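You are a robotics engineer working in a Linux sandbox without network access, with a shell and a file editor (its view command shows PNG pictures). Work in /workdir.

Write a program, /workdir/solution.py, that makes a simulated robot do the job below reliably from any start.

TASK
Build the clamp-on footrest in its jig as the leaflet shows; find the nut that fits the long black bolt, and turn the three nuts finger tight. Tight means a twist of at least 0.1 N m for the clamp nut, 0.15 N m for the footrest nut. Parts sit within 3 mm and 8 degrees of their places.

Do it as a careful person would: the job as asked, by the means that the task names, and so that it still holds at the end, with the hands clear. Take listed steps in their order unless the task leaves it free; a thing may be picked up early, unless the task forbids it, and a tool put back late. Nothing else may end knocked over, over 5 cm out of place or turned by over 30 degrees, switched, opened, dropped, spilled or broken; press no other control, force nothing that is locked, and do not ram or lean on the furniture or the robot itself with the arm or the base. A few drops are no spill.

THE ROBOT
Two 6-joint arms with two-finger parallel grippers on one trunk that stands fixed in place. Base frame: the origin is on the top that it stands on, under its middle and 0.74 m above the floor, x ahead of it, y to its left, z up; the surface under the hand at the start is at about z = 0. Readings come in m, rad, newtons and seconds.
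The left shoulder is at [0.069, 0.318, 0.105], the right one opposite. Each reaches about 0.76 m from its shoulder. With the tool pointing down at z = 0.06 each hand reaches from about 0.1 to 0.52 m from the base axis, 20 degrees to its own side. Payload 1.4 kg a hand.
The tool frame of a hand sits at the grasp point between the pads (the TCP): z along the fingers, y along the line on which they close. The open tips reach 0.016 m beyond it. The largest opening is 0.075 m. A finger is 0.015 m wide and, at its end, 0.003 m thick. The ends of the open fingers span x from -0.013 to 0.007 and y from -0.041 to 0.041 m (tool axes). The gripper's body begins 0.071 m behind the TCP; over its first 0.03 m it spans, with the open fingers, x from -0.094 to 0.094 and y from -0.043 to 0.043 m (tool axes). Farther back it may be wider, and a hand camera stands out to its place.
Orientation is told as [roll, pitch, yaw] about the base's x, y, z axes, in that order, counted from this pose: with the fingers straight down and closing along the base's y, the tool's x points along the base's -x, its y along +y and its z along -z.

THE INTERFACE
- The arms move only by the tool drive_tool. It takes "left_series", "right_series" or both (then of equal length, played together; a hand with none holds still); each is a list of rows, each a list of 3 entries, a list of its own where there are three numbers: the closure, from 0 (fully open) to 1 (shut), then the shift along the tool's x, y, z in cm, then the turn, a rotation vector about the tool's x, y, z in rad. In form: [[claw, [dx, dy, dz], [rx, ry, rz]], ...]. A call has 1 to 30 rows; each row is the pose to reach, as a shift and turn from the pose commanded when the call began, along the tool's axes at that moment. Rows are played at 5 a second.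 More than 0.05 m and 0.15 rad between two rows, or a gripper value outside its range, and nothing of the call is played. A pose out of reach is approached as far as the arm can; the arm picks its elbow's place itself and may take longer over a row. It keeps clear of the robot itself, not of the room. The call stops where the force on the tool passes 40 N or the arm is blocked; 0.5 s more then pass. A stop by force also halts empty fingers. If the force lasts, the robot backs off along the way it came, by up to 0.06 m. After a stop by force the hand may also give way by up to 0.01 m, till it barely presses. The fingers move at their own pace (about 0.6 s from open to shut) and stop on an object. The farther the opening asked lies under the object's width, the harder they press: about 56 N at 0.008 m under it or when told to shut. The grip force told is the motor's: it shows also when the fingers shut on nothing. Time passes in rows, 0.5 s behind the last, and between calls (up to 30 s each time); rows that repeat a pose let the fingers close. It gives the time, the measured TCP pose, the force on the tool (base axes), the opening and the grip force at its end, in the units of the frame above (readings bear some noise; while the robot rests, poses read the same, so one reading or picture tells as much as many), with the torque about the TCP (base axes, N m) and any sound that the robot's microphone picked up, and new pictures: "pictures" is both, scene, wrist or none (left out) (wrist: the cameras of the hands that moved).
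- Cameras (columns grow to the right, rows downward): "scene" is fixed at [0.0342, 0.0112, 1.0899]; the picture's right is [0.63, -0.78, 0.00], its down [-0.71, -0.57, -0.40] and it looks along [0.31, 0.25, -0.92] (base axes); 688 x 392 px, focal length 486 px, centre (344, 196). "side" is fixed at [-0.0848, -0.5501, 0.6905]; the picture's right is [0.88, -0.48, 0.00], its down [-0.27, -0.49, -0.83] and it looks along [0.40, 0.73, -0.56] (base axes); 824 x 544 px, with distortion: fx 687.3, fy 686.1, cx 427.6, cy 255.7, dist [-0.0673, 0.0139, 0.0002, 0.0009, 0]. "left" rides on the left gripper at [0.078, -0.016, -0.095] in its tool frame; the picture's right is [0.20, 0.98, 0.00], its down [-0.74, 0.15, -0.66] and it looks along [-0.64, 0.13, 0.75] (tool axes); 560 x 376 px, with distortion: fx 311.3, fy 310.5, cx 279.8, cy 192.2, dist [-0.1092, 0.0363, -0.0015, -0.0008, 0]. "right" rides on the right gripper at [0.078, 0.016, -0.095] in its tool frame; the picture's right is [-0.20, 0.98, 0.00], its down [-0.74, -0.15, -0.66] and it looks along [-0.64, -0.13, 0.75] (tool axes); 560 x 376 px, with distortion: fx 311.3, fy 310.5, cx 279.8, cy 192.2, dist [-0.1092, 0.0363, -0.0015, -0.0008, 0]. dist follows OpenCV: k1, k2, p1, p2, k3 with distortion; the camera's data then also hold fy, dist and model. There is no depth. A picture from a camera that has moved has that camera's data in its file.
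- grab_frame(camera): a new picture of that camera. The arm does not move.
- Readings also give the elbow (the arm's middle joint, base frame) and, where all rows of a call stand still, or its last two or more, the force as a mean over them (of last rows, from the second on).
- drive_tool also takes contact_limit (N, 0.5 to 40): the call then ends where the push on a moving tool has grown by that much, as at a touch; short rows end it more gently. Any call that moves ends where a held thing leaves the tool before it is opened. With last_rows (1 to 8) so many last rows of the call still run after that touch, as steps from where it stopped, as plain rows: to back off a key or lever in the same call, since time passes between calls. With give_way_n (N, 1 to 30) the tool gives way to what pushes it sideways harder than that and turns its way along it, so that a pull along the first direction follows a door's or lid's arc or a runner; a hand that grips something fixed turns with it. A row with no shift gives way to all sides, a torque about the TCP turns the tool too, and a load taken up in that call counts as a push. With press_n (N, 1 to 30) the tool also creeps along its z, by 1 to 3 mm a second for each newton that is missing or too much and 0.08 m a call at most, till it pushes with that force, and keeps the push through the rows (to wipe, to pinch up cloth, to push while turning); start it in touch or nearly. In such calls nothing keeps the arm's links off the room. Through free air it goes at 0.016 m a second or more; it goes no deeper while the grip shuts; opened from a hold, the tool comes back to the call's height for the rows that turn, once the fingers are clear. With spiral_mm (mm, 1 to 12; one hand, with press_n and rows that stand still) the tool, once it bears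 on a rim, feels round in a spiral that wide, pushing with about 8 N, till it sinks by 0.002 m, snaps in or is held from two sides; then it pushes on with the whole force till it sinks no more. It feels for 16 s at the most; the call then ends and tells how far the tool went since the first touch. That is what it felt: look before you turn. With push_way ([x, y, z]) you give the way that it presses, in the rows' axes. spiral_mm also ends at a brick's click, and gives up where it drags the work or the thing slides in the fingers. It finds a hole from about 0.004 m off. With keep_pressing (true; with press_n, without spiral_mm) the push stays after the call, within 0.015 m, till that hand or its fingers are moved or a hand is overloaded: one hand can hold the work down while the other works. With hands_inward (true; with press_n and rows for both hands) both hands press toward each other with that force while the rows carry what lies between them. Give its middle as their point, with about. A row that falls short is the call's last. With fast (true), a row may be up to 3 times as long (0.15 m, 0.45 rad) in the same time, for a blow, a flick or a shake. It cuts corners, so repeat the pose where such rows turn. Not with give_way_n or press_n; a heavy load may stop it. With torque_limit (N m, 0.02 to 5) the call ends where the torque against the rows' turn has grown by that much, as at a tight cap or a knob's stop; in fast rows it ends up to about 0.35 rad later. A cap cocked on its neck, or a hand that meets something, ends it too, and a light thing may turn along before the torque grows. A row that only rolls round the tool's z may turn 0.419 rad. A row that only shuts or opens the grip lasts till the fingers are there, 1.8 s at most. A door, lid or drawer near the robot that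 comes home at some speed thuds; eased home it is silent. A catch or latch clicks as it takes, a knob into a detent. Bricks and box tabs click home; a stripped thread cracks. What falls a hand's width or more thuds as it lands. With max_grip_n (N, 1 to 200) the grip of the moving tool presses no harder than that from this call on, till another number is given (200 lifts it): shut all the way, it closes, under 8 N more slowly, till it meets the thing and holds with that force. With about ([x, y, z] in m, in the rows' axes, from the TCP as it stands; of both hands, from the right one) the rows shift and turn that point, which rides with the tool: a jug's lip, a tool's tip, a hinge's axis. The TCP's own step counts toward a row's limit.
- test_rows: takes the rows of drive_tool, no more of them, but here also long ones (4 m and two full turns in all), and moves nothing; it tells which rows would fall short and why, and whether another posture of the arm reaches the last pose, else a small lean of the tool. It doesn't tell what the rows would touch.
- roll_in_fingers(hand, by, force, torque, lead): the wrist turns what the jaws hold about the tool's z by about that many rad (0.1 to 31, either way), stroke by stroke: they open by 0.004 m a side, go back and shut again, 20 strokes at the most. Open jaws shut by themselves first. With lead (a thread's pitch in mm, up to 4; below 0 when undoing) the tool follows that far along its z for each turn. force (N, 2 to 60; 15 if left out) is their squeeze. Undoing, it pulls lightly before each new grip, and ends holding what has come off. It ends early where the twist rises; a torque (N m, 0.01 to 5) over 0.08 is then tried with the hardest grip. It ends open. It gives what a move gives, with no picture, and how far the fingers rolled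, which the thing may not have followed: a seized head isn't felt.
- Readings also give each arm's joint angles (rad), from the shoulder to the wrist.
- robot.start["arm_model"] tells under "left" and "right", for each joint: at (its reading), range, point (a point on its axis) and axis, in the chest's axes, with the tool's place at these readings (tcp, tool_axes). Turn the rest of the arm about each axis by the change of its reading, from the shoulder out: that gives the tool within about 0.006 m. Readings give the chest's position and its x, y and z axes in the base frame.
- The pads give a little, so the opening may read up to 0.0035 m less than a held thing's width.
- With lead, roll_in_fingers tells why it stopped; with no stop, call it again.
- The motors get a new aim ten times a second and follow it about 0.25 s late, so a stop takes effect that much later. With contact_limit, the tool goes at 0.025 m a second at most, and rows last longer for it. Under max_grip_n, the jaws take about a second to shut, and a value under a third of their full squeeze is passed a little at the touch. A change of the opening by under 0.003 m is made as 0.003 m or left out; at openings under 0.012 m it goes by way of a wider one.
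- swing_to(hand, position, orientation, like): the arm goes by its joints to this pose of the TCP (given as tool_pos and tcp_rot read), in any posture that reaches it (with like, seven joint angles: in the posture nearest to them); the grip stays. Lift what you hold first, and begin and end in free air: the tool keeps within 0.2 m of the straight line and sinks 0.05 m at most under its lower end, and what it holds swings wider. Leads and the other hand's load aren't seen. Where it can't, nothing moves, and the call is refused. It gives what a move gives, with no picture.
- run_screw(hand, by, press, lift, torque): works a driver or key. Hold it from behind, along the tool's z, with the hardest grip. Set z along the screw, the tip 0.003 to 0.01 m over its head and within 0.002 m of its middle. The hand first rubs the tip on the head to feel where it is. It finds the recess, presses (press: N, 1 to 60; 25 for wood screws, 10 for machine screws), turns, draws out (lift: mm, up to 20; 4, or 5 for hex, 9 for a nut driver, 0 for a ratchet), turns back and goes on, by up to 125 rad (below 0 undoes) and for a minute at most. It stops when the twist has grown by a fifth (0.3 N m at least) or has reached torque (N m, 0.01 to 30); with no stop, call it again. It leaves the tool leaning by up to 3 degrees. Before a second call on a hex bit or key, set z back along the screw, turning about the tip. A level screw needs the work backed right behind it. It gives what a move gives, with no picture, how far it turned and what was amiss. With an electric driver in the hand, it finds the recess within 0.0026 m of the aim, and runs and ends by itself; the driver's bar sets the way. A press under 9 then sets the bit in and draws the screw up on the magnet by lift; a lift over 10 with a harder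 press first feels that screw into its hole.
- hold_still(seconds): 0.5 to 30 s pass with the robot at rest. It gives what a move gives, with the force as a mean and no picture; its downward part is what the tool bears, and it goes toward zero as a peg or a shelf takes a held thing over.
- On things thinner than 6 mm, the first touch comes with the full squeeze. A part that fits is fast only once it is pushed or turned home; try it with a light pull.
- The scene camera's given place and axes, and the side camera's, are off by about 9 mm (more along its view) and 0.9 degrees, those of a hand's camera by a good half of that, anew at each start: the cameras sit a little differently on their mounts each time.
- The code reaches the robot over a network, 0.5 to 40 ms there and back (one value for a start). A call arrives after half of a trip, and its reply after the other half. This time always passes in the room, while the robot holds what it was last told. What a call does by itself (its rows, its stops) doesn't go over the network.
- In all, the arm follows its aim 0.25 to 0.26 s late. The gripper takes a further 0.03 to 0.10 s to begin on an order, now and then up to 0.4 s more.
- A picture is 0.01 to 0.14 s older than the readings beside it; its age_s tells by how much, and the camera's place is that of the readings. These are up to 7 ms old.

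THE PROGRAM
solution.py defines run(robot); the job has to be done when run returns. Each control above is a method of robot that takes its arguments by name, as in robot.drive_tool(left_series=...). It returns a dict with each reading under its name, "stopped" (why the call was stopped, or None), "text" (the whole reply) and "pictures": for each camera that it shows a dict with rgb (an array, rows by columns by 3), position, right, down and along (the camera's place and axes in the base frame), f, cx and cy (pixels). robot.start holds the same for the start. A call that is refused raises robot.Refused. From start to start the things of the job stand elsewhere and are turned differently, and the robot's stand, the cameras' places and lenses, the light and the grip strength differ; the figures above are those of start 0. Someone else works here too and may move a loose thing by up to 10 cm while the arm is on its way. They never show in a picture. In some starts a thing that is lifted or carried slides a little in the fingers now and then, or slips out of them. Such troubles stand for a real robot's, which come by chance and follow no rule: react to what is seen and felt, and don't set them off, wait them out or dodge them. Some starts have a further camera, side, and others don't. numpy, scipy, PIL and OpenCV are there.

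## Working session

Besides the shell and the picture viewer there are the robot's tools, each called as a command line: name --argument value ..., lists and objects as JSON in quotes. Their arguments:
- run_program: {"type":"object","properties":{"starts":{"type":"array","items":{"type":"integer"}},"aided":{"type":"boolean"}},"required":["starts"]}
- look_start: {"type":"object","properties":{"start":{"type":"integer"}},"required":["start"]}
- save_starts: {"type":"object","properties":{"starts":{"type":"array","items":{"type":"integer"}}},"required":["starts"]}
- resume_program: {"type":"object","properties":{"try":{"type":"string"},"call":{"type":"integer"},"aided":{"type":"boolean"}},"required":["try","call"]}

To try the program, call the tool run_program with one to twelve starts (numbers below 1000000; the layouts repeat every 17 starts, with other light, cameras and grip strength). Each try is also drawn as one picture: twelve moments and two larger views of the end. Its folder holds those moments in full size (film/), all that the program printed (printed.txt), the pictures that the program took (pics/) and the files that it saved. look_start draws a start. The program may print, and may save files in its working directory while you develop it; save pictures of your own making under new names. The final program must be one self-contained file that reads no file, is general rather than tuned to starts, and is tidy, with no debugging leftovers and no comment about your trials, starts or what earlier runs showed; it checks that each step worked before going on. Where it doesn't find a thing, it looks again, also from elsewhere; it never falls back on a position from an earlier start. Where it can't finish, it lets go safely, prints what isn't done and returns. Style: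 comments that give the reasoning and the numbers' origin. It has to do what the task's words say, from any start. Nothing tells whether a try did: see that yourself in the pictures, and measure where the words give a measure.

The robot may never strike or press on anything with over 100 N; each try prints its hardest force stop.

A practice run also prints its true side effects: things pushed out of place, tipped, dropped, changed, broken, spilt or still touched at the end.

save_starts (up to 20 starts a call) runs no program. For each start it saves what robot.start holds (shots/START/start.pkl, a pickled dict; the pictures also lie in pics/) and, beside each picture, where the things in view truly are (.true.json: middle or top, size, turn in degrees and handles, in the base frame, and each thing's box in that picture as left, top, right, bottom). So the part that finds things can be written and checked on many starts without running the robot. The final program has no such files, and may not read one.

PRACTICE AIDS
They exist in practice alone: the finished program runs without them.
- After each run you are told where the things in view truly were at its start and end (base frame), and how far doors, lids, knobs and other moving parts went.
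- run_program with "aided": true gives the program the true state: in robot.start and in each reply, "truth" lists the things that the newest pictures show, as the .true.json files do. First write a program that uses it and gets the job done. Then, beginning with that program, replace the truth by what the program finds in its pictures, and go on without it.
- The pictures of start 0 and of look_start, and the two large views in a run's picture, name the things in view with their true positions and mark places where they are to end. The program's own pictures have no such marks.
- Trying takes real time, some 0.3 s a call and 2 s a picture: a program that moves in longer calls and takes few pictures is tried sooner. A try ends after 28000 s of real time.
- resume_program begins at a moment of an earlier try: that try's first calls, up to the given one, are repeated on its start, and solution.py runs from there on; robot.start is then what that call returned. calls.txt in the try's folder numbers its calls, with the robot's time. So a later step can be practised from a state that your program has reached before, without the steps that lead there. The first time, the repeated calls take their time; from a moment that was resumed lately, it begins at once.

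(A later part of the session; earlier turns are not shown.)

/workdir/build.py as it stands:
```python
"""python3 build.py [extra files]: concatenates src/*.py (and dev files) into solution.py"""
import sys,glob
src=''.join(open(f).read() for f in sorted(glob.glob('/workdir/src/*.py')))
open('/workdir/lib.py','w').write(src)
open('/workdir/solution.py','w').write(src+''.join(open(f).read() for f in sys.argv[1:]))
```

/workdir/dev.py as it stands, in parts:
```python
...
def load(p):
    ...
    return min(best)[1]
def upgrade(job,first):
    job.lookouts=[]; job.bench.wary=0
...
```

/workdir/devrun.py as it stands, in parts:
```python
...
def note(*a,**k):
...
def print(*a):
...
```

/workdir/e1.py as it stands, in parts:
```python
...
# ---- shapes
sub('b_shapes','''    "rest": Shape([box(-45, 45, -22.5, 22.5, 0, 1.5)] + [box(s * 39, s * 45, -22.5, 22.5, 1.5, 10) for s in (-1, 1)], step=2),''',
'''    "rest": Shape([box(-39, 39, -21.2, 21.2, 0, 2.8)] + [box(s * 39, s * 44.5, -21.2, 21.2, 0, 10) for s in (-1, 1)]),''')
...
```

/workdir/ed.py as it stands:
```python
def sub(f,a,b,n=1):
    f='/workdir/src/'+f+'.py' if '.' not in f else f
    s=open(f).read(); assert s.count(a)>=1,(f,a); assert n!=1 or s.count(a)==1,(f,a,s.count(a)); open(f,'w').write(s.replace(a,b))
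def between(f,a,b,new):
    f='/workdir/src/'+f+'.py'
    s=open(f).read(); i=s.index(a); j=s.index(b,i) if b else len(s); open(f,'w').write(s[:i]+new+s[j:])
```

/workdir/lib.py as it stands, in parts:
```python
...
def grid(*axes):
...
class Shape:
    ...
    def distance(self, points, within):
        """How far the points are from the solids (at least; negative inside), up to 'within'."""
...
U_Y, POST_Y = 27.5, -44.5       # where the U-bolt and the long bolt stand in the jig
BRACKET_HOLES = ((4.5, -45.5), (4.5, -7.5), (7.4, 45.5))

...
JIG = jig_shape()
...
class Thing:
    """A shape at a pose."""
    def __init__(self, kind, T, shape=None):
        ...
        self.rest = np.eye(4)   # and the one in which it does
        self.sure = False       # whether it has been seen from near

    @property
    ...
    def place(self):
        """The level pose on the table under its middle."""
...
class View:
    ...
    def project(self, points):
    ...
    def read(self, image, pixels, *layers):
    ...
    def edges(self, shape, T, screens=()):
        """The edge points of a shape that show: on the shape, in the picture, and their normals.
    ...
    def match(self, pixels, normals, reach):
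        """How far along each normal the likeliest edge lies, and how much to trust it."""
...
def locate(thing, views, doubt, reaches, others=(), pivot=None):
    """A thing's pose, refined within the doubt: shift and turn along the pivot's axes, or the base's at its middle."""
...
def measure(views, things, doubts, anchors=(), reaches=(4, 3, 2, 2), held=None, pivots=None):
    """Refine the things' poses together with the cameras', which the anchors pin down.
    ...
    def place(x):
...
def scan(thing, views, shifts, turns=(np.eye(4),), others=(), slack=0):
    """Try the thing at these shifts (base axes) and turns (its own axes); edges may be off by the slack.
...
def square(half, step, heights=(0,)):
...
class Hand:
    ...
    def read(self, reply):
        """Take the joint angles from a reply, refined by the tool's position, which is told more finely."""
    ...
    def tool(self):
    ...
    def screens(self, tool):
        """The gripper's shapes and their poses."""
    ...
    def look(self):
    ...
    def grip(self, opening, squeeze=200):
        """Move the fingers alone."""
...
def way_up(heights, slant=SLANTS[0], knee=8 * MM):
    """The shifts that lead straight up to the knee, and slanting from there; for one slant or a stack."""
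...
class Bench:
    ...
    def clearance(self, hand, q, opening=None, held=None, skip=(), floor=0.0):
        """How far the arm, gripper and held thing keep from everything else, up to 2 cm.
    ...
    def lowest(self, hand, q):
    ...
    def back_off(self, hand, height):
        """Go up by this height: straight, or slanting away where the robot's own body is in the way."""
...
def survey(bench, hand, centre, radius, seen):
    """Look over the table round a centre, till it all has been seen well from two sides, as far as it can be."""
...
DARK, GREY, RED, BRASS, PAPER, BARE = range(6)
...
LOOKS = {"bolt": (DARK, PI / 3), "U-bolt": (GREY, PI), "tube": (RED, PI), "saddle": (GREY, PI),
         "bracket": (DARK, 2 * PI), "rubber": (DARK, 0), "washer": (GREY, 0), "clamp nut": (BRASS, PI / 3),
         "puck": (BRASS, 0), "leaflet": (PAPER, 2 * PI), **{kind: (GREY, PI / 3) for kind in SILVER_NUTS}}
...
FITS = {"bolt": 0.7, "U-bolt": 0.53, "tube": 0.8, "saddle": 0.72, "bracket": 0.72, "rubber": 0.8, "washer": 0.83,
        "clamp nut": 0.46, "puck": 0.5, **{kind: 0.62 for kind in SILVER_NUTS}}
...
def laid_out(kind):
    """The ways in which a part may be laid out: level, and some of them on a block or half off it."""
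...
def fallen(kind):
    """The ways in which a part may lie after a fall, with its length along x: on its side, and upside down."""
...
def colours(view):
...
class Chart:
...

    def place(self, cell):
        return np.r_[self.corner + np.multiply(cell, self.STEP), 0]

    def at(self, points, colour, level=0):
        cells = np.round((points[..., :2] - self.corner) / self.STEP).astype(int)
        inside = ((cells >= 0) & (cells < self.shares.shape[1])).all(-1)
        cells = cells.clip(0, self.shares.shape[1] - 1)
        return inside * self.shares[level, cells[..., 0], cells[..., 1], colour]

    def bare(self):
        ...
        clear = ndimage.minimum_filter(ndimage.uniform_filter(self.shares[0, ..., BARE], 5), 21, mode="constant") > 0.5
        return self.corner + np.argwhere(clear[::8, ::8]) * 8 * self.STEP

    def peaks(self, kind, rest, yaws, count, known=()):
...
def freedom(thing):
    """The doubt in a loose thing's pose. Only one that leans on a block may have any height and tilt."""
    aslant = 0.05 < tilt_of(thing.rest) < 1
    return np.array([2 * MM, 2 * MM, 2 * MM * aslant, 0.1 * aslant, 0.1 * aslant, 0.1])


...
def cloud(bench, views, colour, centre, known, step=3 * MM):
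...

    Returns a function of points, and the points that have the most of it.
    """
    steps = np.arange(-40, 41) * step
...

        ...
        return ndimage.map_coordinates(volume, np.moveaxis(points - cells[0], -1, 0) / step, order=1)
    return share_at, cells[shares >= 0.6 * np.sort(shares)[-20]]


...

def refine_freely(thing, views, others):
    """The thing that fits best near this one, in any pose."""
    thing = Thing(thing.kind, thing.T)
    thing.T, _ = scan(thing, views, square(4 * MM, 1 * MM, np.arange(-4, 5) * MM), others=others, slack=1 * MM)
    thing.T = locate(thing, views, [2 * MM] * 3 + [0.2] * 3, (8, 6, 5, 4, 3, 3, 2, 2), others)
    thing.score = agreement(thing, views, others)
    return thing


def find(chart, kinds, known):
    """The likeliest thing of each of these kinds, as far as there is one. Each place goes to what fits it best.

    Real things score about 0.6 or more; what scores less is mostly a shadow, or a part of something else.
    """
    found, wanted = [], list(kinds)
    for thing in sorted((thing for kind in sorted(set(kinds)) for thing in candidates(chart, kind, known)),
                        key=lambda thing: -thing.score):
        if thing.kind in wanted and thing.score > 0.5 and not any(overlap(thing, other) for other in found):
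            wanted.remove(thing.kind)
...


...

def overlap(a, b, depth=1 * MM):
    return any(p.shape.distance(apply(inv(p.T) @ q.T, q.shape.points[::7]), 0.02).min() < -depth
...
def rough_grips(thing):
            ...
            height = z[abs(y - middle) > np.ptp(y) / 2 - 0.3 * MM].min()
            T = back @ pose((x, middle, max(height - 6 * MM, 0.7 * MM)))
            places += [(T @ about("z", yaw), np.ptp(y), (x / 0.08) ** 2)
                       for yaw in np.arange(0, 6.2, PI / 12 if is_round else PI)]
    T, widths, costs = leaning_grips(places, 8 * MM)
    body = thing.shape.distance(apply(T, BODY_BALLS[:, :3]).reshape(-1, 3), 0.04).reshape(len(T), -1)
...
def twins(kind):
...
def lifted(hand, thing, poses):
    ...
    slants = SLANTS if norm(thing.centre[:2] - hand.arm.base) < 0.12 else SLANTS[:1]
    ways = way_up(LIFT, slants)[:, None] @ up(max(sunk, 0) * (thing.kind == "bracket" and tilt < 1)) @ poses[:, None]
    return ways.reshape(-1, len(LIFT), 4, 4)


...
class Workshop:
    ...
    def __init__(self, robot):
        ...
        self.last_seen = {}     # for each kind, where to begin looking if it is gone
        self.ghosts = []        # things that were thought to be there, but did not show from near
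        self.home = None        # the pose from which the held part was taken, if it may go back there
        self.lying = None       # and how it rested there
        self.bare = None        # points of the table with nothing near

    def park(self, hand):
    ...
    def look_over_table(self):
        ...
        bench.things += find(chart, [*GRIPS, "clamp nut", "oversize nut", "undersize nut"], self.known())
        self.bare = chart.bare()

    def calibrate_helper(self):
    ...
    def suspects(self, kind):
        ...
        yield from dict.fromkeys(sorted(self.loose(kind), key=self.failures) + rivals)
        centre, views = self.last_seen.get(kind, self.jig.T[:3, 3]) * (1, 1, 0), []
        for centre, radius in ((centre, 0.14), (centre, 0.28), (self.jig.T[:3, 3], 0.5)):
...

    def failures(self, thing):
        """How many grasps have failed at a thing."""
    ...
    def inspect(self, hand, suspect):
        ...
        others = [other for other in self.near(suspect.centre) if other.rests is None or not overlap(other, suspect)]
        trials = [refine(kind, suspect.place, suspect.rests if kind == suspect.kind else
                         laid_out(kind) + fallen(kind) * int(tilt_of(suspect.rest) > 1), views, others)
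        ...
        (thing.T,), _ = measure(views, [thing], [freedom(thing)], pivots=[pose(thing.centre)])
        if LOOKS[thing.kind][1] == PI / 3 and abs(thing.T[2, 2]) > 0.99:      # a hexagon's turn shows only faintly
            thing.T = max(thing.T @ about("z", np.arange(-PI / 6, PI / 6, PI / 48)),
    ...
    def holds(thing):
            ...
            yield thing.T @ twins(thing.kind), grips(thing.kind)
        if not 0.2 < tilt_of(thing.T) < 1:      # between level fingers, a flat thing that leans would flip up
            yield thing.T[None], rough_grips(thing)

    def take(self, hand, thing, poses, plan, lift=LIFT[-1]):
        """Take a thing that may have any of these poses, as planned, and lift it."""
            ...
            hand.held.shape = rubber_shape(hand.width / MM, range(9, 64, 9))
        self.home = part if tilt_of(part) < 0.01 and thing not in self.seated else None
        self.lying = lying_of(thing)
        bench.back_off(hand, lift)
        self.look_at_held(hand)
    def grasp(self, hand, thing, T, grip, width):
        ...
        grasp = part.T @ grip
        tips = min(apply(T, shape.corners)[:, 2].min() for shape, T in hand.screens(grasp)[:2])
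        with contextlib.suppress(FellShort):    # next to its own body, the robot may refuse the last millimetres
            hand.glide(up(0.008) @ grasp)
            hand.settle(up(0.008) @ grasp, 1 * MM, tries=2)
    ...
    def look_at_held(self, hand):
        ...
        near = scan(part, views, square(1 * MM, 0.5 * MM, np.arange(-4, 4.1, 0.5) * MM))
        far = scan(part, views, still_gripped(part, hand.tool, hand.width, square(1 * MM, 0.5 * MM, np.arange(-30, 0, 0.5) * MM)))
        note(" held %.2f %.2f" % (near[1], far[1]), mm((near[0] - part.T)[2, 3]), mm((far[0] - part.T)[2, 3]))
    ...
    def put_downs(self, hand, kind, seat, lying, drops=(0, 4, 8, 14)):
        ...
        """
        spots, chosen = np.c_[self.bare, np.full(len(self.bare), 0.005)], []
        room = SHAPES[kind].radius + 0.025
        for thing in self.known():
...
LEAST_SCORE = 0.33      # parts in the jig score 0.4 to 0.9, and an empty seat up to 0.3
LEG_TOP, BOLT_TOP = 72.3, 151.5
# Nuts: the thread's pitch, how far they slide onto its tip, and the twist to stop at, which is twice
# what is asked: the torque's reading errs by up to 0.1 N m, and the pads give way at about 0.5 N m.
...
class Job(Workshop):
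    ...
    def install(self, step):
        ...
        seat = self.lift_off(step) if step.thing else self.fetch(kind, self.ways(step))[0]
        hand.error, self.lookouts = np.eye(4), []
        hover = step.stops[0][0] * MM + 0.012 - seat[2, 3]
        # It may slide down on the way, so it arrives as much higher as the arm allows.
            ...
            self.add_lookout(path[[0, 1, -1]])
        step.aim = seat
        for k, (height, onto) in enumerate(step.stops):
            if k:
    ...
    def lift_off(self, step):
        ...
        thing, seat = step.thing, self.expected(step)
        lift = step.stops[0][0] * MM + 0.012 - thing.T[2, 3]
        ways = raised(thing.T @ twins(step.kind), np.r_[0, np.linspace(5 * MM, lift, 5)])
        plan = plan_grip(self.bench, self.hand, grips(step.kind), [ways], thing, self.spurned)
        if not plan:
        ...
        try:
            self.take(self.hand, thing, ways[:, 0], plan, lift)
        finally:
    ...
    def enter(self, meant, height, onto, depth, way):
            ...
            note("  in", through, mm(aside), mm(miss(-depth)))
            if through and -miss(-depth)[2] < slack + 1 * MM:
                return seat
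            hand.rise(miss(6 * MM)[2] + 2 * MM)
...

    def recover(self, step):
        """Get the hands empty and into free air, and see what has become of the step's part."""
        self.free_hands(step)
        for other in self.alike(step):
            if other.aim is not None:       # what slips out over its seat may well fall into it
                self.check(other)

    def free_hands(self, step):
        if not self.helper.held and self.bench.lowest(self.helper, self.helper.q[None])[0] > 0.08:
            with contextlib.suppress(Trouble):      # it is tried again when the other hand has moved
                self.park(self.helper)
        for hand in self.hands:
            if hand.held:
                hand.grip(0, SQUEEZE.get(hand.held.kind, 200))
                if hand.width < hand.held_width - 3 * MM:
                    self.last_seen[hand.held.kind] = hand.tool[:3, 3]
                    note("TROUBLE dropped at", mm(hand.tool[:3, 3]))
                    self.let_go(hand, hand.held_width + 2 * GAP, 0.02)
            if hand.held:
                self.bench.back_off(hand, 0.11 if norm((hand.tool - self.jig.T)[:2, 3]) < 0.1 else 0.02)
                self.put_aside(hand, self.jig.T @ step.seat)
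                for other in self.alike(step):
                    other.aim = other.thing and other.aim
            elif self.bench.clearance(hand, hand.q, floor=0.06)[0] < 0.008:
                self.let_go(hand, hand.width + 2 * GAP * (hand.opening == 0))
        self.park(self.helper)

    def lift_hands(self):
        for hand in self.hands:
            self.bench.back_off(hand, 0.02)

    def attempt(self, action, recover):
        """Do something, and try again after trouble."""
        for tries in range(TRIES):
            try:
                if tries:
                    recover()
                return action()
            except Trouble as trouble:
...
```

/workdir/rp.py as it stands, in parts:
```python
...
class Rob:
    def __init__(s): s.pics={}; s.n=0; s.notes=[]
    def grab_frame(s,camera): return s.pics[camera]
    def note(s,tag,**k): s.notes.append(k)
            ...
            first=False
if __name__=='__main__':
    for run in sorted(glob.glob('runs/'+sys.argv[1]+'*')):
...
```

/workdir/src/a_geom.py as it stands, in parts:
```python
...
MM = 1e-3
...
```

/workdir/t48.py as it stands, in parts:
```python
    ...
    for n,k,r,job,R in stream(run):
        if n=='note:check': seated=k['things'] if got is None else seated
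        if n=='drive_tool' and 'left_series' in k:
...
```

```bash
cd /workdir; ls runs/031_start138 | head; grep -i -E "leaflet|tube" runs/031_start138/printed.txt | head -5; python3 - <<'E'
import json,glob
for f in sorted(glob.glob('/workdir/shots/*/pics/*scene.true.json'))[:1]+sorted(glob.glob('/workdir/shots/*/*scene*.true.json'))[:1]:
    d=json.load(open(f)); print(f); 
    L=d if isinstance(d,list) else d.get('things',d)
    for t in L: print(str(t)[:220])
E
```

```text
calls.txt
film
film.png
log.pkl
notes.txt
pics
printed.txt
s0.ck
s0.key
s1.ck
DROP tube 0.0 [413.9,326.3,49.5] jig [66.4,192.4]
Trouble: the tube is out of reach
FAILED tube given up after 8 tries
/workdir/shots/0/pics/000_scene.true.json
{'name': 'clamp u-bolt', 'centre': [0.233, 0.535, 0.033], 'size': [0.046, 0.008, 0.061], 'yaw': -90.0, 'tilt': 0, 'foot_top_z': [0.003, 0.064], 'box': [218, 170, 237, 189]}
{'name': 'long black footrest bolt', 'centre': [0.169, 0.578, 0.053], 'size': [0.019, 0.022, 0.105], 'yaw': -84.0, 'tilt': 0, 'foot_top_z': [0.0, 0.105]}
{'name': 'crash bar tube', 'centre': [0.478, 0.577, 0.014], 'size': [0.028, 0.11, 0.028], 'yaw': 81.0, 'tilt': 0, 'foot_top_z': [0.0, 0.028], 'box': [264, 91, 303, 124]}
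{'name': 'clamp saddle', 'centre': [0.349, 0.494, 0.007], 'size': [0.058, 0.022, 0.014], 'yaw': 24.0, 'tilt': 0, 'foot_top_z': [0.0, 0.014], 'box': [267, 149, 283, 173]}
{'name': 'footrest bracket', 'centre': [0.251, 0.362, 0.011], 'size': [0.121, 0.03, 0.006], 'yaw': -84.0, 'tilt': 25, 'foot_top_z': [-0.001, 0.023], 'box': [267, 205, 312, 237]}
{'name': 'footrest rubber', 'centre': [0.063, 0.438, 0.036], 'size': [0.034, 0.034, 0.072], 'yaw': 130.0, 'tilt': 0, 'foot_top_z': [0.0, 0.072], 'box': [196, 248, 217, 271]}
{'name': 'footrest washer', 'centre': [0.396, 0.224, 0.007], 'size': [0.032, 0.032, 0.003], 'yaw': -94.0, 'tilt': 22, 'foot_top_z': [0.0, 0.015], 'box': [367, 202, 380, 216]}
{'name': 'clamp nut', 'centre': [0.146, 0.361, 0.006], 'size': [0.018, 0.018, 0.011], 'yaw': -118.0, 'tilt': 0, 'foot_top_z': [0.0, 0.011], 'box': [257, 252, 265, 260]}
{'name': 'clamp nut', 'centre': [0.431, 0.28, 0.006], 'size': [0.018, 0.018, 0.011], 'yaw': 36.0, 'tilt': 0, 'foot_top_z': [0.0, 0.011], 'box': [360, 182, 367, 190]}
{'name': 'footrest nut', 'centre': [0.139, 0.217, 0.007], 'size': [0.026, 0.026, 0.014], 'yaw': -51.0, 'tilt': 0, 'foot_top_z': [0.0, 0.014], 'box': [301, 291, 313, 303]}
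{'name': 'leaflet', 'centre': [0.607, -0.205, 0.133], 'size': [0.42, 0.193, 0.265], 'yaw': -90.0, 'tilt': 0, 'foot_top_z': [0.0, 0.265], 'box': [477, 126, 688, 311]}
{'name': 'warning bulb', 'centre': [0.223, -0.2, 0.016], 'size': [0.012, 0.012, 0.024], 'yaw': -90.0, 'tilt': 0, 'foot_top_z': [0.004, 0.028], 'box': [485, 385, 493, 391]}
{'name': 'warning bulb', 'centre': [0.223, -0.158, 0.016], 'size': [0.012, 0.012, 0.024], 'yaw': -90.0, 'tilt': 0, 'foot_top_z': [0.004, 0.028], 'box': [468, 371, 475, 378]}
{'name': 'warning bulb', 'centre': [0.223, -0.116, 0.016], 'size': [0.012, 0.012, 0.024], 'yaw': -90.0, 'tilt': 0, 'foot_top_z': [0.004, 0.028], 'box': [451, 358, 458, 365]}
{'name': 'large bezel', 'centre': [0.343, -0.035, 0.007], 'size': [0.058, 0.058, 0.014], 'yaw': -90.0, 'tilt': 0, 'foot_top_z': [0.0, 0.014], 'box': [439, 280, 466, 307]}
{'name': 'friction plate', 'centre': [0.408, -0.585, 0.012], 'size': [0.103, 0.103, 0.003], 'yaw': -90.0, 'tilt': 0, 'foot_top_z': [0.01, 0.013]}
```

```bash
cd /workdir; cp -r src old/src_031; cat > e.py <<'E'
from ed import *
sub('b_shapes','''        self.sure = False       # whether it has been seen from near
''','''        self.perched = False    # whether it has fallen on something, and so may have any height and tilt
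        self.lift = 35 * MM     # how far it has to go straight up to be free
        self.sure = False       # whether it has been seen from near
''')
sub('h_find','''    """The doubt in a loose thing's pose. Only one that leans on a block may have any height and tilt."""
    aslant = 0.05 < tilt_of(thing.rest) < 1
''','''    """The doubt in a loose thing's pose. Only one that leans on something may have any height and tilt."""
    aslant = thing.perched or 0.05 < tilt_of(thing.rest) < 1
''')
between('h_find','def refine_freely','def find(chart','''def refine_freely(thing, views, others):
    """The thing that fits best near this one, in any pose; of the poses that look the same, the most upright."""
    kind, middle = thing.kind, pose(thing.shape.centre)
    rolls = np.arange(0, 2 * PI, PI / 90 if kind == "tube" else PI if kind in ("bracket", "rubber", "washer") else 7)

    def upright(T):
        return max(T @ middle @ about("x", rolls) @ inv(middle), key=lambda T: T[2, 2])

    thing = Thing(kind, upright(thing.T))
    thing.T, _ = scan(thing, views, square(4 * MM, 1 * MM, np.arange(-4, 5) * MM), others=others, slack=1 * MM)
    thing.T = upright(locate(thing, views, [2 * MM] * 3 + [0.2] * 3, (8, 6, 5, 4, 3, 3, 2, 2), others))
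    x, y, _ = thing.T[:3, 0 if kind in ("tube", "saddle", "bracket") or abs(thing.T[2, 2]) > 0.7 else 2]      # its length
    thing.rest = inv(pose(thing.centre * (1, 1, 0)) @ about("z", np.arctan2(y, x))) @ thing.T
    thing.rests, thing.perched, thing.score = [thing.rest], True, agreement(thing, views, others)
    return thing


''')
sub('h_find','''    def at(self, points, colour, level=0):
        cells = np.round((points[..., :2] - self.corner) / self.STEP).astype(int)
        inside = ((cells >= 0) & (cells < self.shares.shape[1])).all(-1)
        cells = cells.clip(0, self.shares.shape[1] - 1)
        return inside * self.shares[level, cells[..., 0], cells[..., 1], colour]
''','''    def lacks(self, thing):
        """Whether the table under a thing shows bare, rather than in the thing's colour."""
        cells = (apply(thing.T, thing.shape.points)[:, :2] - self.corner).T / self.STEP
        bare, own = (ndimage.map_coordinates(self.shares[0, ..., colour], cells, order=0).mean()
                     for colour in (BARE, LOOKS[thing.kind][0]))
        return bare > own
''')
sub('i_grip','''            T = back @ pose((x, middle, max(height - 6 * MM, 0.7 * MM)))
            places += [(T @ about("z", yaw), np.ptp(y), (x / 0.08) ** 2)
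                       for yaw in np.arange(0, 6.2, PI / 12 if is_round else PI)]
''','''            T = back @ pose((x, middle, max(height - 6 * MM, 0.7 * MM + max(z.min(), 0) * thing.perched)))
            places += [(T @ up(rise) @ about("z", yaw), np.ptp(y), (x / 0.08) ** 2 + 100 * rise)
                       for yaw in np.arange(0, 6.2, PI / 12 if is_round else PI) for rise in (0, 2 * MM)[:1 + thing.perched]]
''')
sub('i_grip','''    ways = way_up(LIFT, slants)[:, None] @ up(max(sunk, 0) * (thing.kind == "bracket" and tilt < 1)) @ poses[:, None]
    return ways.reshape(-1, len(LIFT), 4, 4)
''','''    heights = np.r_[0, np.linspace(5 * MM, thing.lift, int(thing.lift / 0.02) + 2)]
    ways = way_up(heights, slants)[:, None] @ up(max(sunk, 0) * (thing.kind == "bracket" and tilt < 1)) @ poses[:, None]
    return ways.reshape(-1, len(heights), 4, 4)
''')
sub('j_work','''        self.ghosts = []  ''','''        self.dropped = {}       # and where one has fallen
        self.ghosts = []  ''')
sub('j_work','''        self.bare = None        # points of the table with nothing near
''','''        self.chart = None       # the table as it was at first
''')
sub('j_work','''        self.bare = chart.bare()
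''','''        chart.views, chart.shares = [], chart.shares[:1].copy()
        self.chart = chart
''')
sub('j_work','''        spots, chosen = np.c_[self.bare, np.full(len(self.bare), 0.005)], []
''','''        spots, chosen = self.chart.bare() + (0, 0, 0.005), []
''')
sub('h_find','''        return self.corner + np.argwhere(clear[::8, ::8]) * 8 * self.STEP
''','''        return self.place(np.argwhere(clear[::8, ::8]) * 8)
''')
sub('h_find','''    def place(self, cell):
        return np.r_[self.corner + np.multiply(cell, self.STEP), 0]
''','''    def place(self, cells):
        return (self.corner + np.multiply(cells, self.STEP)) @ np.eye(2, 3)
''')
between('j_work','''        centre, views = self.last_seen.get(kind''','''    def failures(self''','''        jig, views = self.jig.T[:3, 3], []
        seen, fell = self.last_seen.get(kind, jig), self.dropped.get(kind)
        rounds = [(seen, 0.14), (seen, 0.28)] if fell is None else [(fell, 0.14), (fell, 0.28), (seen, 0.14)]
        for k, (centre, radius) in enumerate(rounds + [(jig, 0.5)]):
            centre = centre * (1, 1, 0)
            found = self.search_fall(kind, centre, views) if fell is not None and k == 0 else []
            views += self.close_views(hand, centre, 0 if found else 2)
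            views += survey(bench, hand, centre, radius, views)
            # What has only been seen from afar may have been mistaken, and be what is sought.
            known = [thing for thing in self.known() if thing.sure or thing.rests is None or radius < 0.2]
            found += candidates(Chart(bench, views, centre, radius + 0.04), kind, known, True)
            for thing in found:
                thing.score -= 0.3 * sum(ghost.kind == kind and overlap(ghost, thing) for ghost in self.ghosts)
                thing.score -= 0.15 if thing.perched else 0.25 * self.foreign(thing)     # a free pose fits more easily
            found = sorted(found, key=lambda thing: -thing.score)[:3]
            note("seek", kind, radius, len(views), [(mm(t.centre), round(float(t.score), 2), "P" * t.perched) for t in found])
            yield from (thing for thing in found if thing.score > 0.35)

    def search_fall(self, kind, place, views):
        """The likeliest thing of this kind that has been caught by something near a place, in a list. Adds to the views."""
        close = self.close_views(self.hand, place + (0, 0, 0.03), 6)
        views += close
        if len(close) < 3:
            return []
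        _, cameras = measure(close, [], [], [self.jig, *self.seated], (6, 4, 3, 2))
        for view, T in zip(close, cameras):
            view.T = T
        return sorted(perched(self.bench, close, kind, place, self.near(place, 0.15)), key=lambda thing: -thing.score)[:1]

    def foreign(self, thing):
        """Whether a thing that seems to have fallen over lies where something like it lay from the start."""
        return tilt_of(thing.T) > 1 and not self.chart.lacks(thing)

''')
between('j_work','''        trials = [refine(kind, suspect.place''','''        if LOOKS[thing.kind][1] == PI / 3 and''','''        if suspect.perched:
            trials = [refine_freely(Thing(kind, suspect.T), views, others) for kind in RIVALS.get(suspect.kind, [suspect.kind])]
        else:
            trials = [refine(kind, suspect.place, suspect.rests if kind == suspect.kind else
                             laid_out(kind) + fallen(kind) * int(tilt_of(suspect.rest) > 1), views, others)
                      for kind in RIVALS.get(suspect.kind, [suspect.kind])]
        thing = max(trials, key=lambda trial: trial.score)
        note("inspect", suspect.kind, len(views), np.round([t.score for t in trials], 2), thing.kind, mm(thing.T[:3, 3]), tilt_of(thing.T).round(2), "P" * thing.perched, "F" * self.foreign(thing))
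        least = 0.8 if thing.perched or self.foreign(thing) else 2 / 3 if tilt_of(thing.T) < 1 else 0.55
        if thing.score < least * FITS[thing.kind]:
            self.ghosts.append(suspect)
            return None
        anchors = [self.jig, *self.seated] * thing.perched
        (thing.T,), _ = measure(views, [thing], [freedom(thing)], anchors, pivots=[pose(thing.centre)])
        for other in anchors[1:]:       # it may be between the U-bolt's legs or on them, or on the long bolt
            if other.shape.distance(apply(inv(other.T) @ thing.T, thing.shape.points), 0.01).min() < 3 * MM:
                top = BOLT_TOP if other.kind == "bolt" and threaded(thing, other) else LEG_TOP
                thing.lift = max(thing.lift, (top + 8) * MM - apply(thing.T, thing.shape.corners)[:, 2].min())
''')
sub('j_work','''        if not 0.2 < tilt_of(thing.T) < 1:      # between''','''        if thing.perched or not 0.2 < tilt_of(thing.T) < 1:     # between''')
sub('j_work','''plan, lift=LIFT[-1]):''','''plan):''')
sub('j_work','''bench.back_off(hand, lift)''','''bench.back_off(hand, thing.lift)''')
sub('j_work','''if tilt_of(part) < 0.01 and thing not in self.seated else None''','''if tilt_of(part) < 0.01 and thing not in self.seated and not thing.perched else None''')
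sub('j_work','''hand.screens(grasp)[:2])
''','''hand.screens(grasp)[:2])
        tips -= PLATE * (thing.perched and JIG.distance(apply(inv(self.jig.T), grasp[None, :3, 3] * (1, 1, 0)), 0.01)[0] < 0.01)
''')
sub('j_work','''np.arange(-30, 0, 0.5) * MM)))''','''np.arange(-50, 0, 0.5) * MM)))''')
sub('b_shapes','''BRACKET_HOLES = (''','''LEG_TOP, BOLT_TOP = 72.3, 151.5         # and how high they reach there
PLATE = 11.8 * MM       # the thickness of the jig's plate
BRACKET_HOLES = (''')
sub('k_job','''LEG_TOP, BOLT_TOP = 72.3, 151.5
''','')
sub('k_job','''        hand.error, self.lookouts = np.eye(4), []
''','''        hand.error, self.lookouts, step.aim = np.eye(4), [], seat
''')
sub('k_job','''        step.aim = seat
''','')
sub('k_job','''        lift = step.stops[0][0] * MM + 0.012 - thing.T[2, 3]
        ways = raised(thing.T @ twins(step.kind), np.r_[0, np.linspace(5 * MM, lift, 5)])
''','''        thing.lift = step.stops[0][0] * MM + 0.012 - thing.T[2, 3]
        ways = raised(thing.T @ twins(step.kind), np.r_[0, np.linspace(5 * MM, thing.lift, 5)])
''')
sub('k_job','''ways[:, 0], plan, lift)''','''ways[:, 0], plan)''')
sub('k_job','''            if through and -miss(-depth)[2] < slack + 1 * MM:
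''','''            x, y, short = -miss(-depth)       # what rests on a rim has mostly been pushed aside by it as well
            if through and short + 0.7 * max(np.hypot(x, y) - 1.5 * MM, 0) < slack + 1 * MM:
''')
between('k_job','''    def recover(self, step):''','''    def lift_hands''','''    def recover(self, step):
        """Get the hands empty and into free air, and see what has become of the step's part."""
        self.free_hands(step)
        for other in self.alike(step):
            if other.aim is not None:       # what slips out over its seat may well fall into it
                self.check(other)
                if not other.thing:
                    self.dropped[step.kind] = other.aim[:3, 3]

    def free_hands(self, step):
        if not self.helper.held and self.bench.lowest(self.helper, self.helper.q[None])[0] > 0.08:
            with contextlib.suppress(Trouble):      # it is tried again when the other hand has moved
                self.park(self.helper)
        for hand in self.hands:
            if hand.held:
                self.give_up_load(hand, step)
            if self.bench.clearance(hand, hand.q, floor=0.06)[0] < 0.008:
                self.let_go(hand, hand.width + 2 * GAP * (hand.opening == 0))
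        self.park(self.helper)

    def give_up_load(self, hand, step):
        """Put down what a hand holds or, if that has slipped out, note where."""
        kind, from_jig = hand.held.kind, norm((hand.tool - self.jig.T)[:2, 3])
        hand.grip(0, SQUEEZE.get(kind, 200))
        if hand.width < hand.held_width - 3 * MM:
            note("TROUBLE dropped at", mm(hand.tool[:3, 3]))
            self.dropped[kind] = apply(hand.tool, hand.held.centre[None])[0]
            self.let_go(hand, hand.held_width + 2 * GAP, 0.02)
            if from_jig < 0.1:
                return
        else:
            self.bench.back_off(hand, 0.11 if from_jig < 0.1 else 0.02)
            self.look_at_held(hand)
            self.put_aside(hand, self.jig.T @ step.seat)
        for other in self.alike(step):
            other.aim = other.thing and other.aim

''')
sub('h_find','''def overlap(a, b''','''def threaded(thing, rod):
    """Whether an upright rod passes through a thing."""
    axis = apply(inv(thing.T) @ rod.T, np.outer(np.arange(0, 0.11, 1 * MM), (0, 0, 1)))
    return thing.shape.distance(axis, 0.01).min() < 0


def overlap(a, b''')
E
python3 e.py && python3 build.py && grep -n "\.bare\b\|\.at(" src/*.py; sed -n 1,94p src/a_geom.py | grep -n "def \|\"\"\""
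```

```text
src/j_work.py:293:        spots, chosen = self.chart.bare() + (0, 0, 0.005), []
1:"""Builds the clamp-on footrest in its jig.
10:"""
29:    """A step did not work out; it may be tried again."""
33:    """The robot refused a move, or ended it early."""
37:    """The robot ended a move to keep clear of itself, or at the end of its reach."""
42:def pose(shift=(0, 0, 0), turn=(0, 0, 0)):
43:    """The pose with this origin and rotation vector; either may be a stack."""
52:def about(axis, angle):
56:def up(height):
60:def turn_of(T):
64:def yaw_of(T):
68:def tilt_of(T):
72:def apply(T, points):
76:def moved(T, x):
77:    """T shifted by x[:3] and turned about its own origin by x[3:], both along its own axes."""
81:def unit(vectors):
85:def wrap(angle, period=2 * PI):
89:def grid(*axes):
```

```bash
cd /workdir; cat > t50.py <<'E'
import glob,re,numpy as np
for run in sorted(glob.glob('runs/02[5-9]*')+glob.glob('runs/03*')):
    try: L=open(run+'/notes.txt').read().split('\n')
    except: continue
    kind=None
    for i,l in enumerate(L):
        m=re.match(r'(.*) plan ',l)
        if m: kind=m[1]
        m=re.match(r'  in True (\S+) (\S+)',l)
        if m:
            x,y,z=eval(m[2]); slack={'clamp nut':1.8,'footrest nut':3}.get(kind,3)
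            old=-z<slack+1; new=-z+.7*max(np.hypot(x,y)-1.5,0)<slack+1
            globals().__setitem__('n',globals().get('n',0)+1)
            if old!=new: print(run[5:],kind,m[2],next((k for k in L[i:] if k.startswith(' seated')),''))
print(n)
E
python3 t50.py
cat > t49.py <<'E'
# the free search on logged views: run kind firstcall nviews
from rp import *; mm=lib.mm
def views_after(run,kind,call,count):
    V=[]; seated=[]; tr=[]
    for n,k,r,job,R in stream(run):
        if n=='note:check' and not V: seated=[Thing(a,T) for a,T in k['things'] if a!='jig']
        if n=='grab_frame' and k['camera']=='left' and r['_n']>=call:
            V.append(job.hand.look()); tr.append(r)
            if len(V)==count: return job,V,seated,tr
def show(V,things,name):
    ims=[]
    for v in V:
        im=v.rgb.copy()
        for t,c in zip(things,[(0,255,0),(255,0,255),(255,255,0)]):
            for p in v.edges(t.shape,inv(v.T)@t.T)[1][::2]: im[int(p[1]),int(p[0])]=c
        c=v.project(things[0].centre[None])[0].astype(int); x,y=np.clip(c[0]-130,0,300),np.clip(c[1]-100,0,176); ims.append(im[y:y+200,x:x+260])
    ims+=[0*ims[0]]*(-len(ims)%3); cv2.imwrite(name,cv2.resize(np.vstack([np.hstack(ims[i:i+3]) for i in range(0,len(ims),3)]),None,fx=1.5,fy=1.5)[...,::-1])
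if __name__=='__main__':
  for run,kind,call,count,at in eval(sys.argv[1]):
    run=glob.glob('runs/'+run)[0]; job,V,seated,tr=views_after(run,kind,call,count); c=apply(job.jig.T,np.array([[*at,0]])/1000)[0]
    seated=[t for t in seated if t.kind!=kind or 'nut' in kind and t.T[1,3]<job.jig.T[1,3]+.03]; known=[job.jig]+seated; t0=time.time()
    _,cams=measure(V,[],[],known,(6,4,3,2))
    for v,T in zip(V,cams): v.T=T
    F=sorted(perched(job.bench,V,kind,c,known),key=lambda t:-t.score)
    g=[x for x in (true_of(run,job,r,kind,F[0].centre) for r in tr) if x[1]['tilt']>=0]; p,t=g[-1] if g else (F[0].centre*np.nan,{'tilt':-1})
    print(run[-3:],kind,'%.0fs'%(time.time()-t0),'true tilt',t['tilt'],[('%.2f'%f.score,'%.2f'%agreement(f,V,known),mm(f.centre-p),int(np.degrees(tilt_of(f.T)))) for f in F[:4]],flush=True)
    show(V[:6],F[:1],'v/p%s.png'%run[-3:])
E
grep -n "grab_frame" runs/031_start143/calls.txt | awk -F: '{print $2}' | awk '$1>175 && $1<225' | cut -c1-60 | tr '\n' ';'; echo; grep -n "checkpoint" runs/031_start147/notes.txt;  grep "grab_frame" runs/031_start147/calls.txt | awk '$1>800 && $1<900 {printf "%s ",$1}'
```

```text
031_start147 clamp nut [2.5,-1.8,-2.1]  seated clamp nut 0.14 [-3.3,-3.1,1.9] tilt 0.00
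319
178 405.4 s grab_frame;180 411.0 s grab_frame;182 416.5 s grab_frame;184 419.5 s grab_frame;187 431.7 s grab_frame;189 436.6 s grab_frame;191 443.0 s grab_frame;193 448.2 s grab_frame;195 450.4 s grab_frame;197 455.3 s grab_frame;199 461.2 s grab_frame;201 466.8 s grab_frame;203 470.2 s grab_frame;205 474.4 s grab_frame;207 478.4 s grab_frame;209 482.0 s grab_frame;212 489.8 s grab_frame;214 493.4 s grab_frame;216 496.6 s grab_frame;218 502.0 s grab_frame;220 506.8 s grab_frame;222 511.0 s grab_frame;224 514.4 s grab_frame;
4:checkpoint 0 call 99
50:checkpoint 1 call 291
64:checkpoint 2 call 338
80:checkpoint 3 call 389
107:checkpoint 4 call 479
138:checkpoint 5 call 612
157:checkpoint 6 call 667
802 804 806 808 810 812 814 819 821 824 827 829 832 834 836 838 840 843 845 847 849 851 854 856 859 862 864 866 868 870 872 874 876 879 881 883 886 888 890 892 895 897 899 
```

```bash
cd /workdir; sed -i 's/^def upgrade(job,first):/def upgrade(job,first):\n    if not hasattr(job,"dropped"): job.dropped={}/' dev.py; python3 t49.py "[('031_start143','U-bolt',187,8,(-115,149)),('031_start147','clamp nut',802,7,(0,46)),('031_start144','U-bolt',183,6,(0,29)),('031_start140','tube',250,6,(0,27))]"
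```

```text
143 U-bolt 3s true tilt 14 [('-0.08', '-0.19', '[-10.8,119.3,108.3]', 75), ('-0.16', '-0.33', '[4.7,114.9,96.0]', 36), ('-0.17', '-0.31', '[62.9,117.4,62.9]', 159), ('-0.22', '-0.30', '[26.5,67.2,135.0]', 92)]
147 clamp nut 4s true tilt 103 [('0.06', '-0.12', '[-87.8,-94.2,-12.5]', 71), ('0.02', '-0.05', '[-90.4,-88.5,-18.0]', 118), ('-0.01', '-0.16', '[-90.1,-96.4,-14.5]', 170), ('-0.06', '-0.12', '[-89.8,-86.9,-15.9]', 43)]
144 U-bolt 3s true tilt 78 [('-0.28', '-0.37', '[-11.2,-76.4,94.8]', 158), ('-0.41', '-0.57', '[67.2,14.2,113.5]', 61), ('-0.43', '-0.56', '[92.7,-7.4,102.4]', 91), ('-0.45', '-0.60', '[83.7,-21.5,88.1]', 47)]
140 tube 3s true tilt 34 [('0.14', '-0.08', '[-0.3,0.6,-0.1]', 12), ('0.14', '-0.08', '[-0.3,0.6,0.0]', 12), ('0.13', '-0.08', '[-0.3,0.5,0.1]', 12), ('0.07', '-0.09', '[-41.6,-4.8,17.0]', 67)]
```

```bash
cd /workdir; grep "grab_frame" runs/031_start147/calls.txt | awk '$1>750 && $1<815 {printf "%s ",$1}'; awk '$1>770 && $1<812' runs/031_start147/calls.txt | cut -c1-50 | grep -v drive | tr '\n' ';'; python3 t49.py "[('031_start143','U-bolt',178,8,(-115,149)),('031_start144','U-bolt',175,6,(0,29)),('031_start140','tube',240,6,(0,27)),('031_start150','tube',268,6,(0,27))]"
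```

```text
751 754 757 767 771 772 776 777 781 782 786 787 791 792 800 802 804 806 808 810 812 814 771 1757.8 s grab_frame;772 1757.8 s grab_frame;776 1763.8 s grab_frame;777 1763.9 s grab_frame;781 1767.7 s grab_frame;782 1767.8 s grab_frame;786 1771.6 s grab_frame;787 1771.7 s grab_frame;791 1777.1 s grab_frame;792 1777.1 s grab_frame;800 1799.3 s grab_frame;802 1805.3 s grab_frame;804 1810.6 s grab_frame;806 1813.3 s grab_frame;808 1818.2 s grab_frame;810 1824.2 s grab_frame;143 U-bolt 4s true tilt 14 [('0.09', '-0.04', '[2.3,117.0,116.5]', 93), ('0.00', '-0.17', '[60.2,112.6,87.5]', 92), ('-0.05', '-0.23', '[37.9,97.1,121.2]', 101), ('-0.06', '-0.23', '[42.0,112.2,104.4]', 173)]
144 U-bolt 3s true tilt 78 [('0.86', '0.60', '[-0.3,-0.2,0.4]', 78), ('0.64', '0.45', '[-4.1,-12.0,2.9]', 101), ('0.42', '0.25', '[-0.1,-3.9,-2.4]', 62), ('0.24', '0.11', '[-131.7,-49.1,11.7]', 63)]
140 tube 4s true tilt 34 [('1.08', '0.84', '[-0.3,0.6,-0.0]', 12), ('1.08', '0.84', '[-0.3,0.6,-0.0]', 12), ('1.08', '0.84', '[-0.3,0.6,0.0]', 12), ('1.08', '0.83', '[-0.3,0.6,0.0]', 12)]
150 tube 5s true tilt 21 [('1.10', '0.87', '[-2.5,0.8,-1.3]', 7), ('1.09', '0.86', '[-0.0,0.7,-1.0]', 7), ('1.09', '0.87', '[-0.0,0.7,-1.0]', 7), ('1.09', '0.87', '[-0.0,0.7,-1.0]', 7)]
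```

```bash
cd /workdir; cat > t51.py <<'E'
from t49 import *
run='runs/031_start143'; job,V,seated,tr=views_after(run,'U-bolt',178,8); c=apply(job.jig.T,np.array([[-.115,.149,.03]]))[0]
ims=[]
for v in V:
    im=np.hstack([v.rgb,np.dstack([(colours(v)[...,GREY]*255).astype(np.uint8)]*3)]); p=v.project(c[None])[0].astype(int); cv2.circle(im,p,30,(0,255,0),1); ims.append(cv2.resize(im,None,fx=.6,fy=.6))
cv2.imwrite('v/a.png',np.vstack([np.hstack(ims[i:i+2]) for i in range(0,8,2)])[...,::-1])
sh,seeds=cloud(job.bench,V,GREY,c*(1,1,0),[job.jig]+seated); print(len(seeds),seeds.mean(0),seeds.std(0),sh(seeds).max(), sh(c+grid(*[np.arange(-30,31,3)*MM]*3)).max())
E
python3 t51.py
```

```text
25438 [0.25 0.66 0.13] [0.06 0.05 0.04] 0.8888888888888888 0.8888888888888888
```

View /workdir/v/a.png

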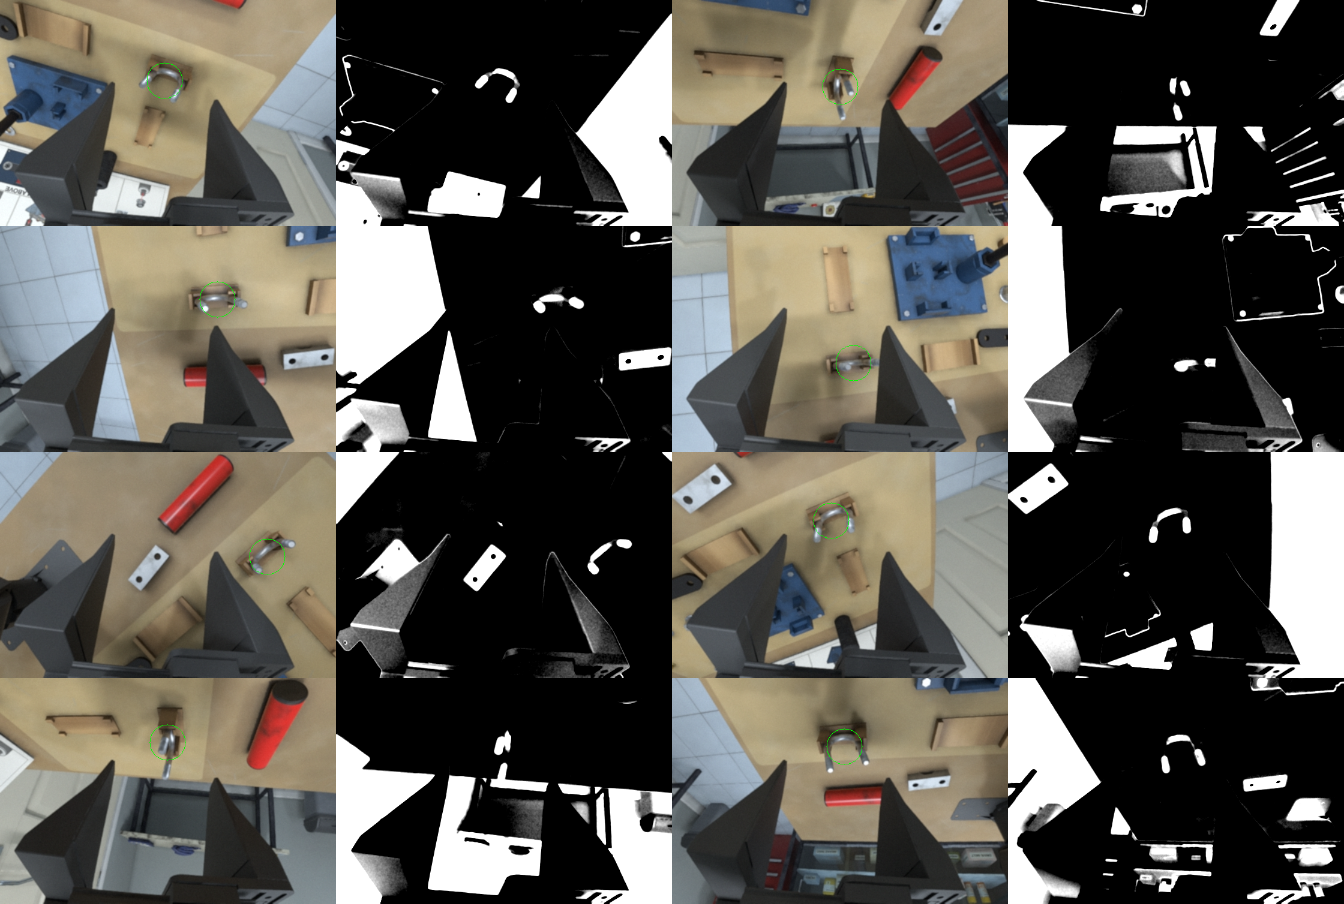

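```bash
cd /workdir; cat > e.py <<'E'
from ed import *
sub('h_find','''    Returns a function of points, and the points that have the most of it.
''','''    Returns a function of points, and the low points that have more of it than the space round them: high
    up, the floor beyond the table lends its colour to the air.
''')
sub('h_find','''    return share_at, cells[shares >= 0.6 * np.sort(shares)[-20]]
''','''    contrast = (volume - ndimage.uniform_filter(volume, 15, mode="nearest")).ravel() * (cells[:, 2] < 0.09)
    return share_at, cells[contrast >= 0.6 * np.sort(contrast)[-20]]
''')
E
python3 e.py; python3 build.py; python3 t49.py "[('031_start143','U-bolt',178,8,(-115,149)),('031_start143','U-bolt',178,5,(-115,149)),('031_start144','U-bolt',175,6,(0,29)),('031_start140','tube',240,6,(0,27)),('031_start147','clamp nut',800,8,(0,46)),('031_start147','clamp nut',819,8,(0,46)),('031_start146','bracket',376,7,(-50,-27)),('031_start147','bolt',125,5,(0,-46))]"
```

```text
143 U-bolt 4s true tilt 14 [('0.75', '0.55', '[-0.2,1.3,-0.4]', 14), ('0.75', '0.55', '[-0.2,1.4,-0.6]', 14), ('0.59', '0.40', '[-1.0,-0.3,6.7]', 16), ('0.53', '0.36', '[-0.1,-2.4,13.9]', 165)]
143 U-bolt 3s true tilt 14 [('0.77', '0.57', '[-0.1,1.6,-1.1]', 14), ('0.53', '0.36', '[0.2,-1.2,11.1]', 171), ('0.46', '0.28', '[0.7,-0.9,5.9]', 171), ('0.38', '0.24', '[0.7,4.5,-0.3]', 136)]
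144 U-bolt 3s true tilt 78 [('0.86', '0.59', '[-0.3,-0.2,0.4]', 78), ('0.65', '0.42', '[0.0,-2.3,1.2]', 94), ('0.65', '0.44', '[-2.7,-7.7,2.0]', 102), ('0.64', '0.46', '[-4.6,-13.4,3.3]', 102)]
140 tube 4s true tilt 34 [('1.08', '0.84', '[-0.3,0.6,0.0]', 12), ('1.07', '0.83', '[-0.3,0.6,-0.0]', 12), ('1.07', '0.83', '[-0.3,0.6,-0.0]', 12), ('1.07', '0.83', '[-0.3,0.6,-0.0]', 12)]
147 clamp nut 4s true tilt 103 [('0.05', '-0.09', '[-90.1,-93.0,-17.4]', 129), ('0.04', '-0.07', '[-90.5,-87.9,-15.7]', 126), ('0.03', '-0.11', '[-92.1,-95.8,-7.8]', 98), ('0.03', '-0.11', '[-92.3,-95.8,-7.7]', 86)]
147 clamp nut 4s true tilt 103 [('-0.25', '-0.37', '[-14.1,82.2,-16.8]', 134), ('-0.26', '-0.37', '[-14.1,85.7,-11.4]', 159), ('-0.28', '-0.39', '[-12.0,112.2,-7.1]', 48), ('-0.29', '-0.38', '[-14.7,105.7,-15.8]', 129)]
146 bracket 5s true tilt 24 [('1.05', '0.80', '[-0.0,0.1,0.2]', 23), ('1.05', '0.80', '[-0.0,0.1,0.2]', 23), ('1.05', '0.80', '[-0.0,0.1,0.2]', 23), ('0.83', '0.59', '[0.3,0.7,-4.5]', 8)]
147 bolt 3s true tilt 92 [('0.48', '0.21', '[-15.0,53.7,-1.1]', 89), ('0.42', '0.15', '[-19.6,51.7,-1.2]', 90), ('0.41', '0.20', '[-27.0,102.4,5.5]', 84), ('0.40', '0.15', '[-19.7,51.8,-1.5]', 89)]
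```

```bash
cd /workdir; cat > t51.py <<'E'
from t49 import *
run='runs/031_start147'; job,V,seated,tr=views_after(run,'clamp nut',800,8); c=true_of(run,job,tr[-1],'clamp nut',np.array([.327,.183,.02]))[0]; print(c,[t.kind for t in seated])
ims=[]
for v in V:
    im=np.hstack([v.rgb,np.dstack([(colours(v)[...,BRASS]*255).astype(np.uint8)]*3)]); p=v.project(c[None])[0].astype(int); cv2.circle(im,p,30,(0,255,0),1); cv2.circle(im,p+(560,0),30,(0,255,0),1); ims.append(cv2.resize(im,None,fx=.7,fy=.7))
cv2.imwrite('v/a.png',np.vstack([np.hstack(ims[i:i+2]) for i in range(0,8,2)])[...,::-1])
sh,seeds=cloud(job.bench,V,BRASS,c*(1,1,0),[job.jig]+seated[:-1]); print(len(seeds),seeds.mean(0),seeds.std(0),sh(seeds).max(), sh(c+grid(*[np.arange(-9,10,3)*MM]*3)).max())
E
python3 t51.py
```

```text
[0.33 0.18 0.02] ['bolt', 'U-bolt', 'tube', 'saddle', 'bracket', 'clamp nut']
977 [0.29 0.19 0.03] [0.06 0.08 0.03] 0.8888888888888862 0.5730026386402272
```

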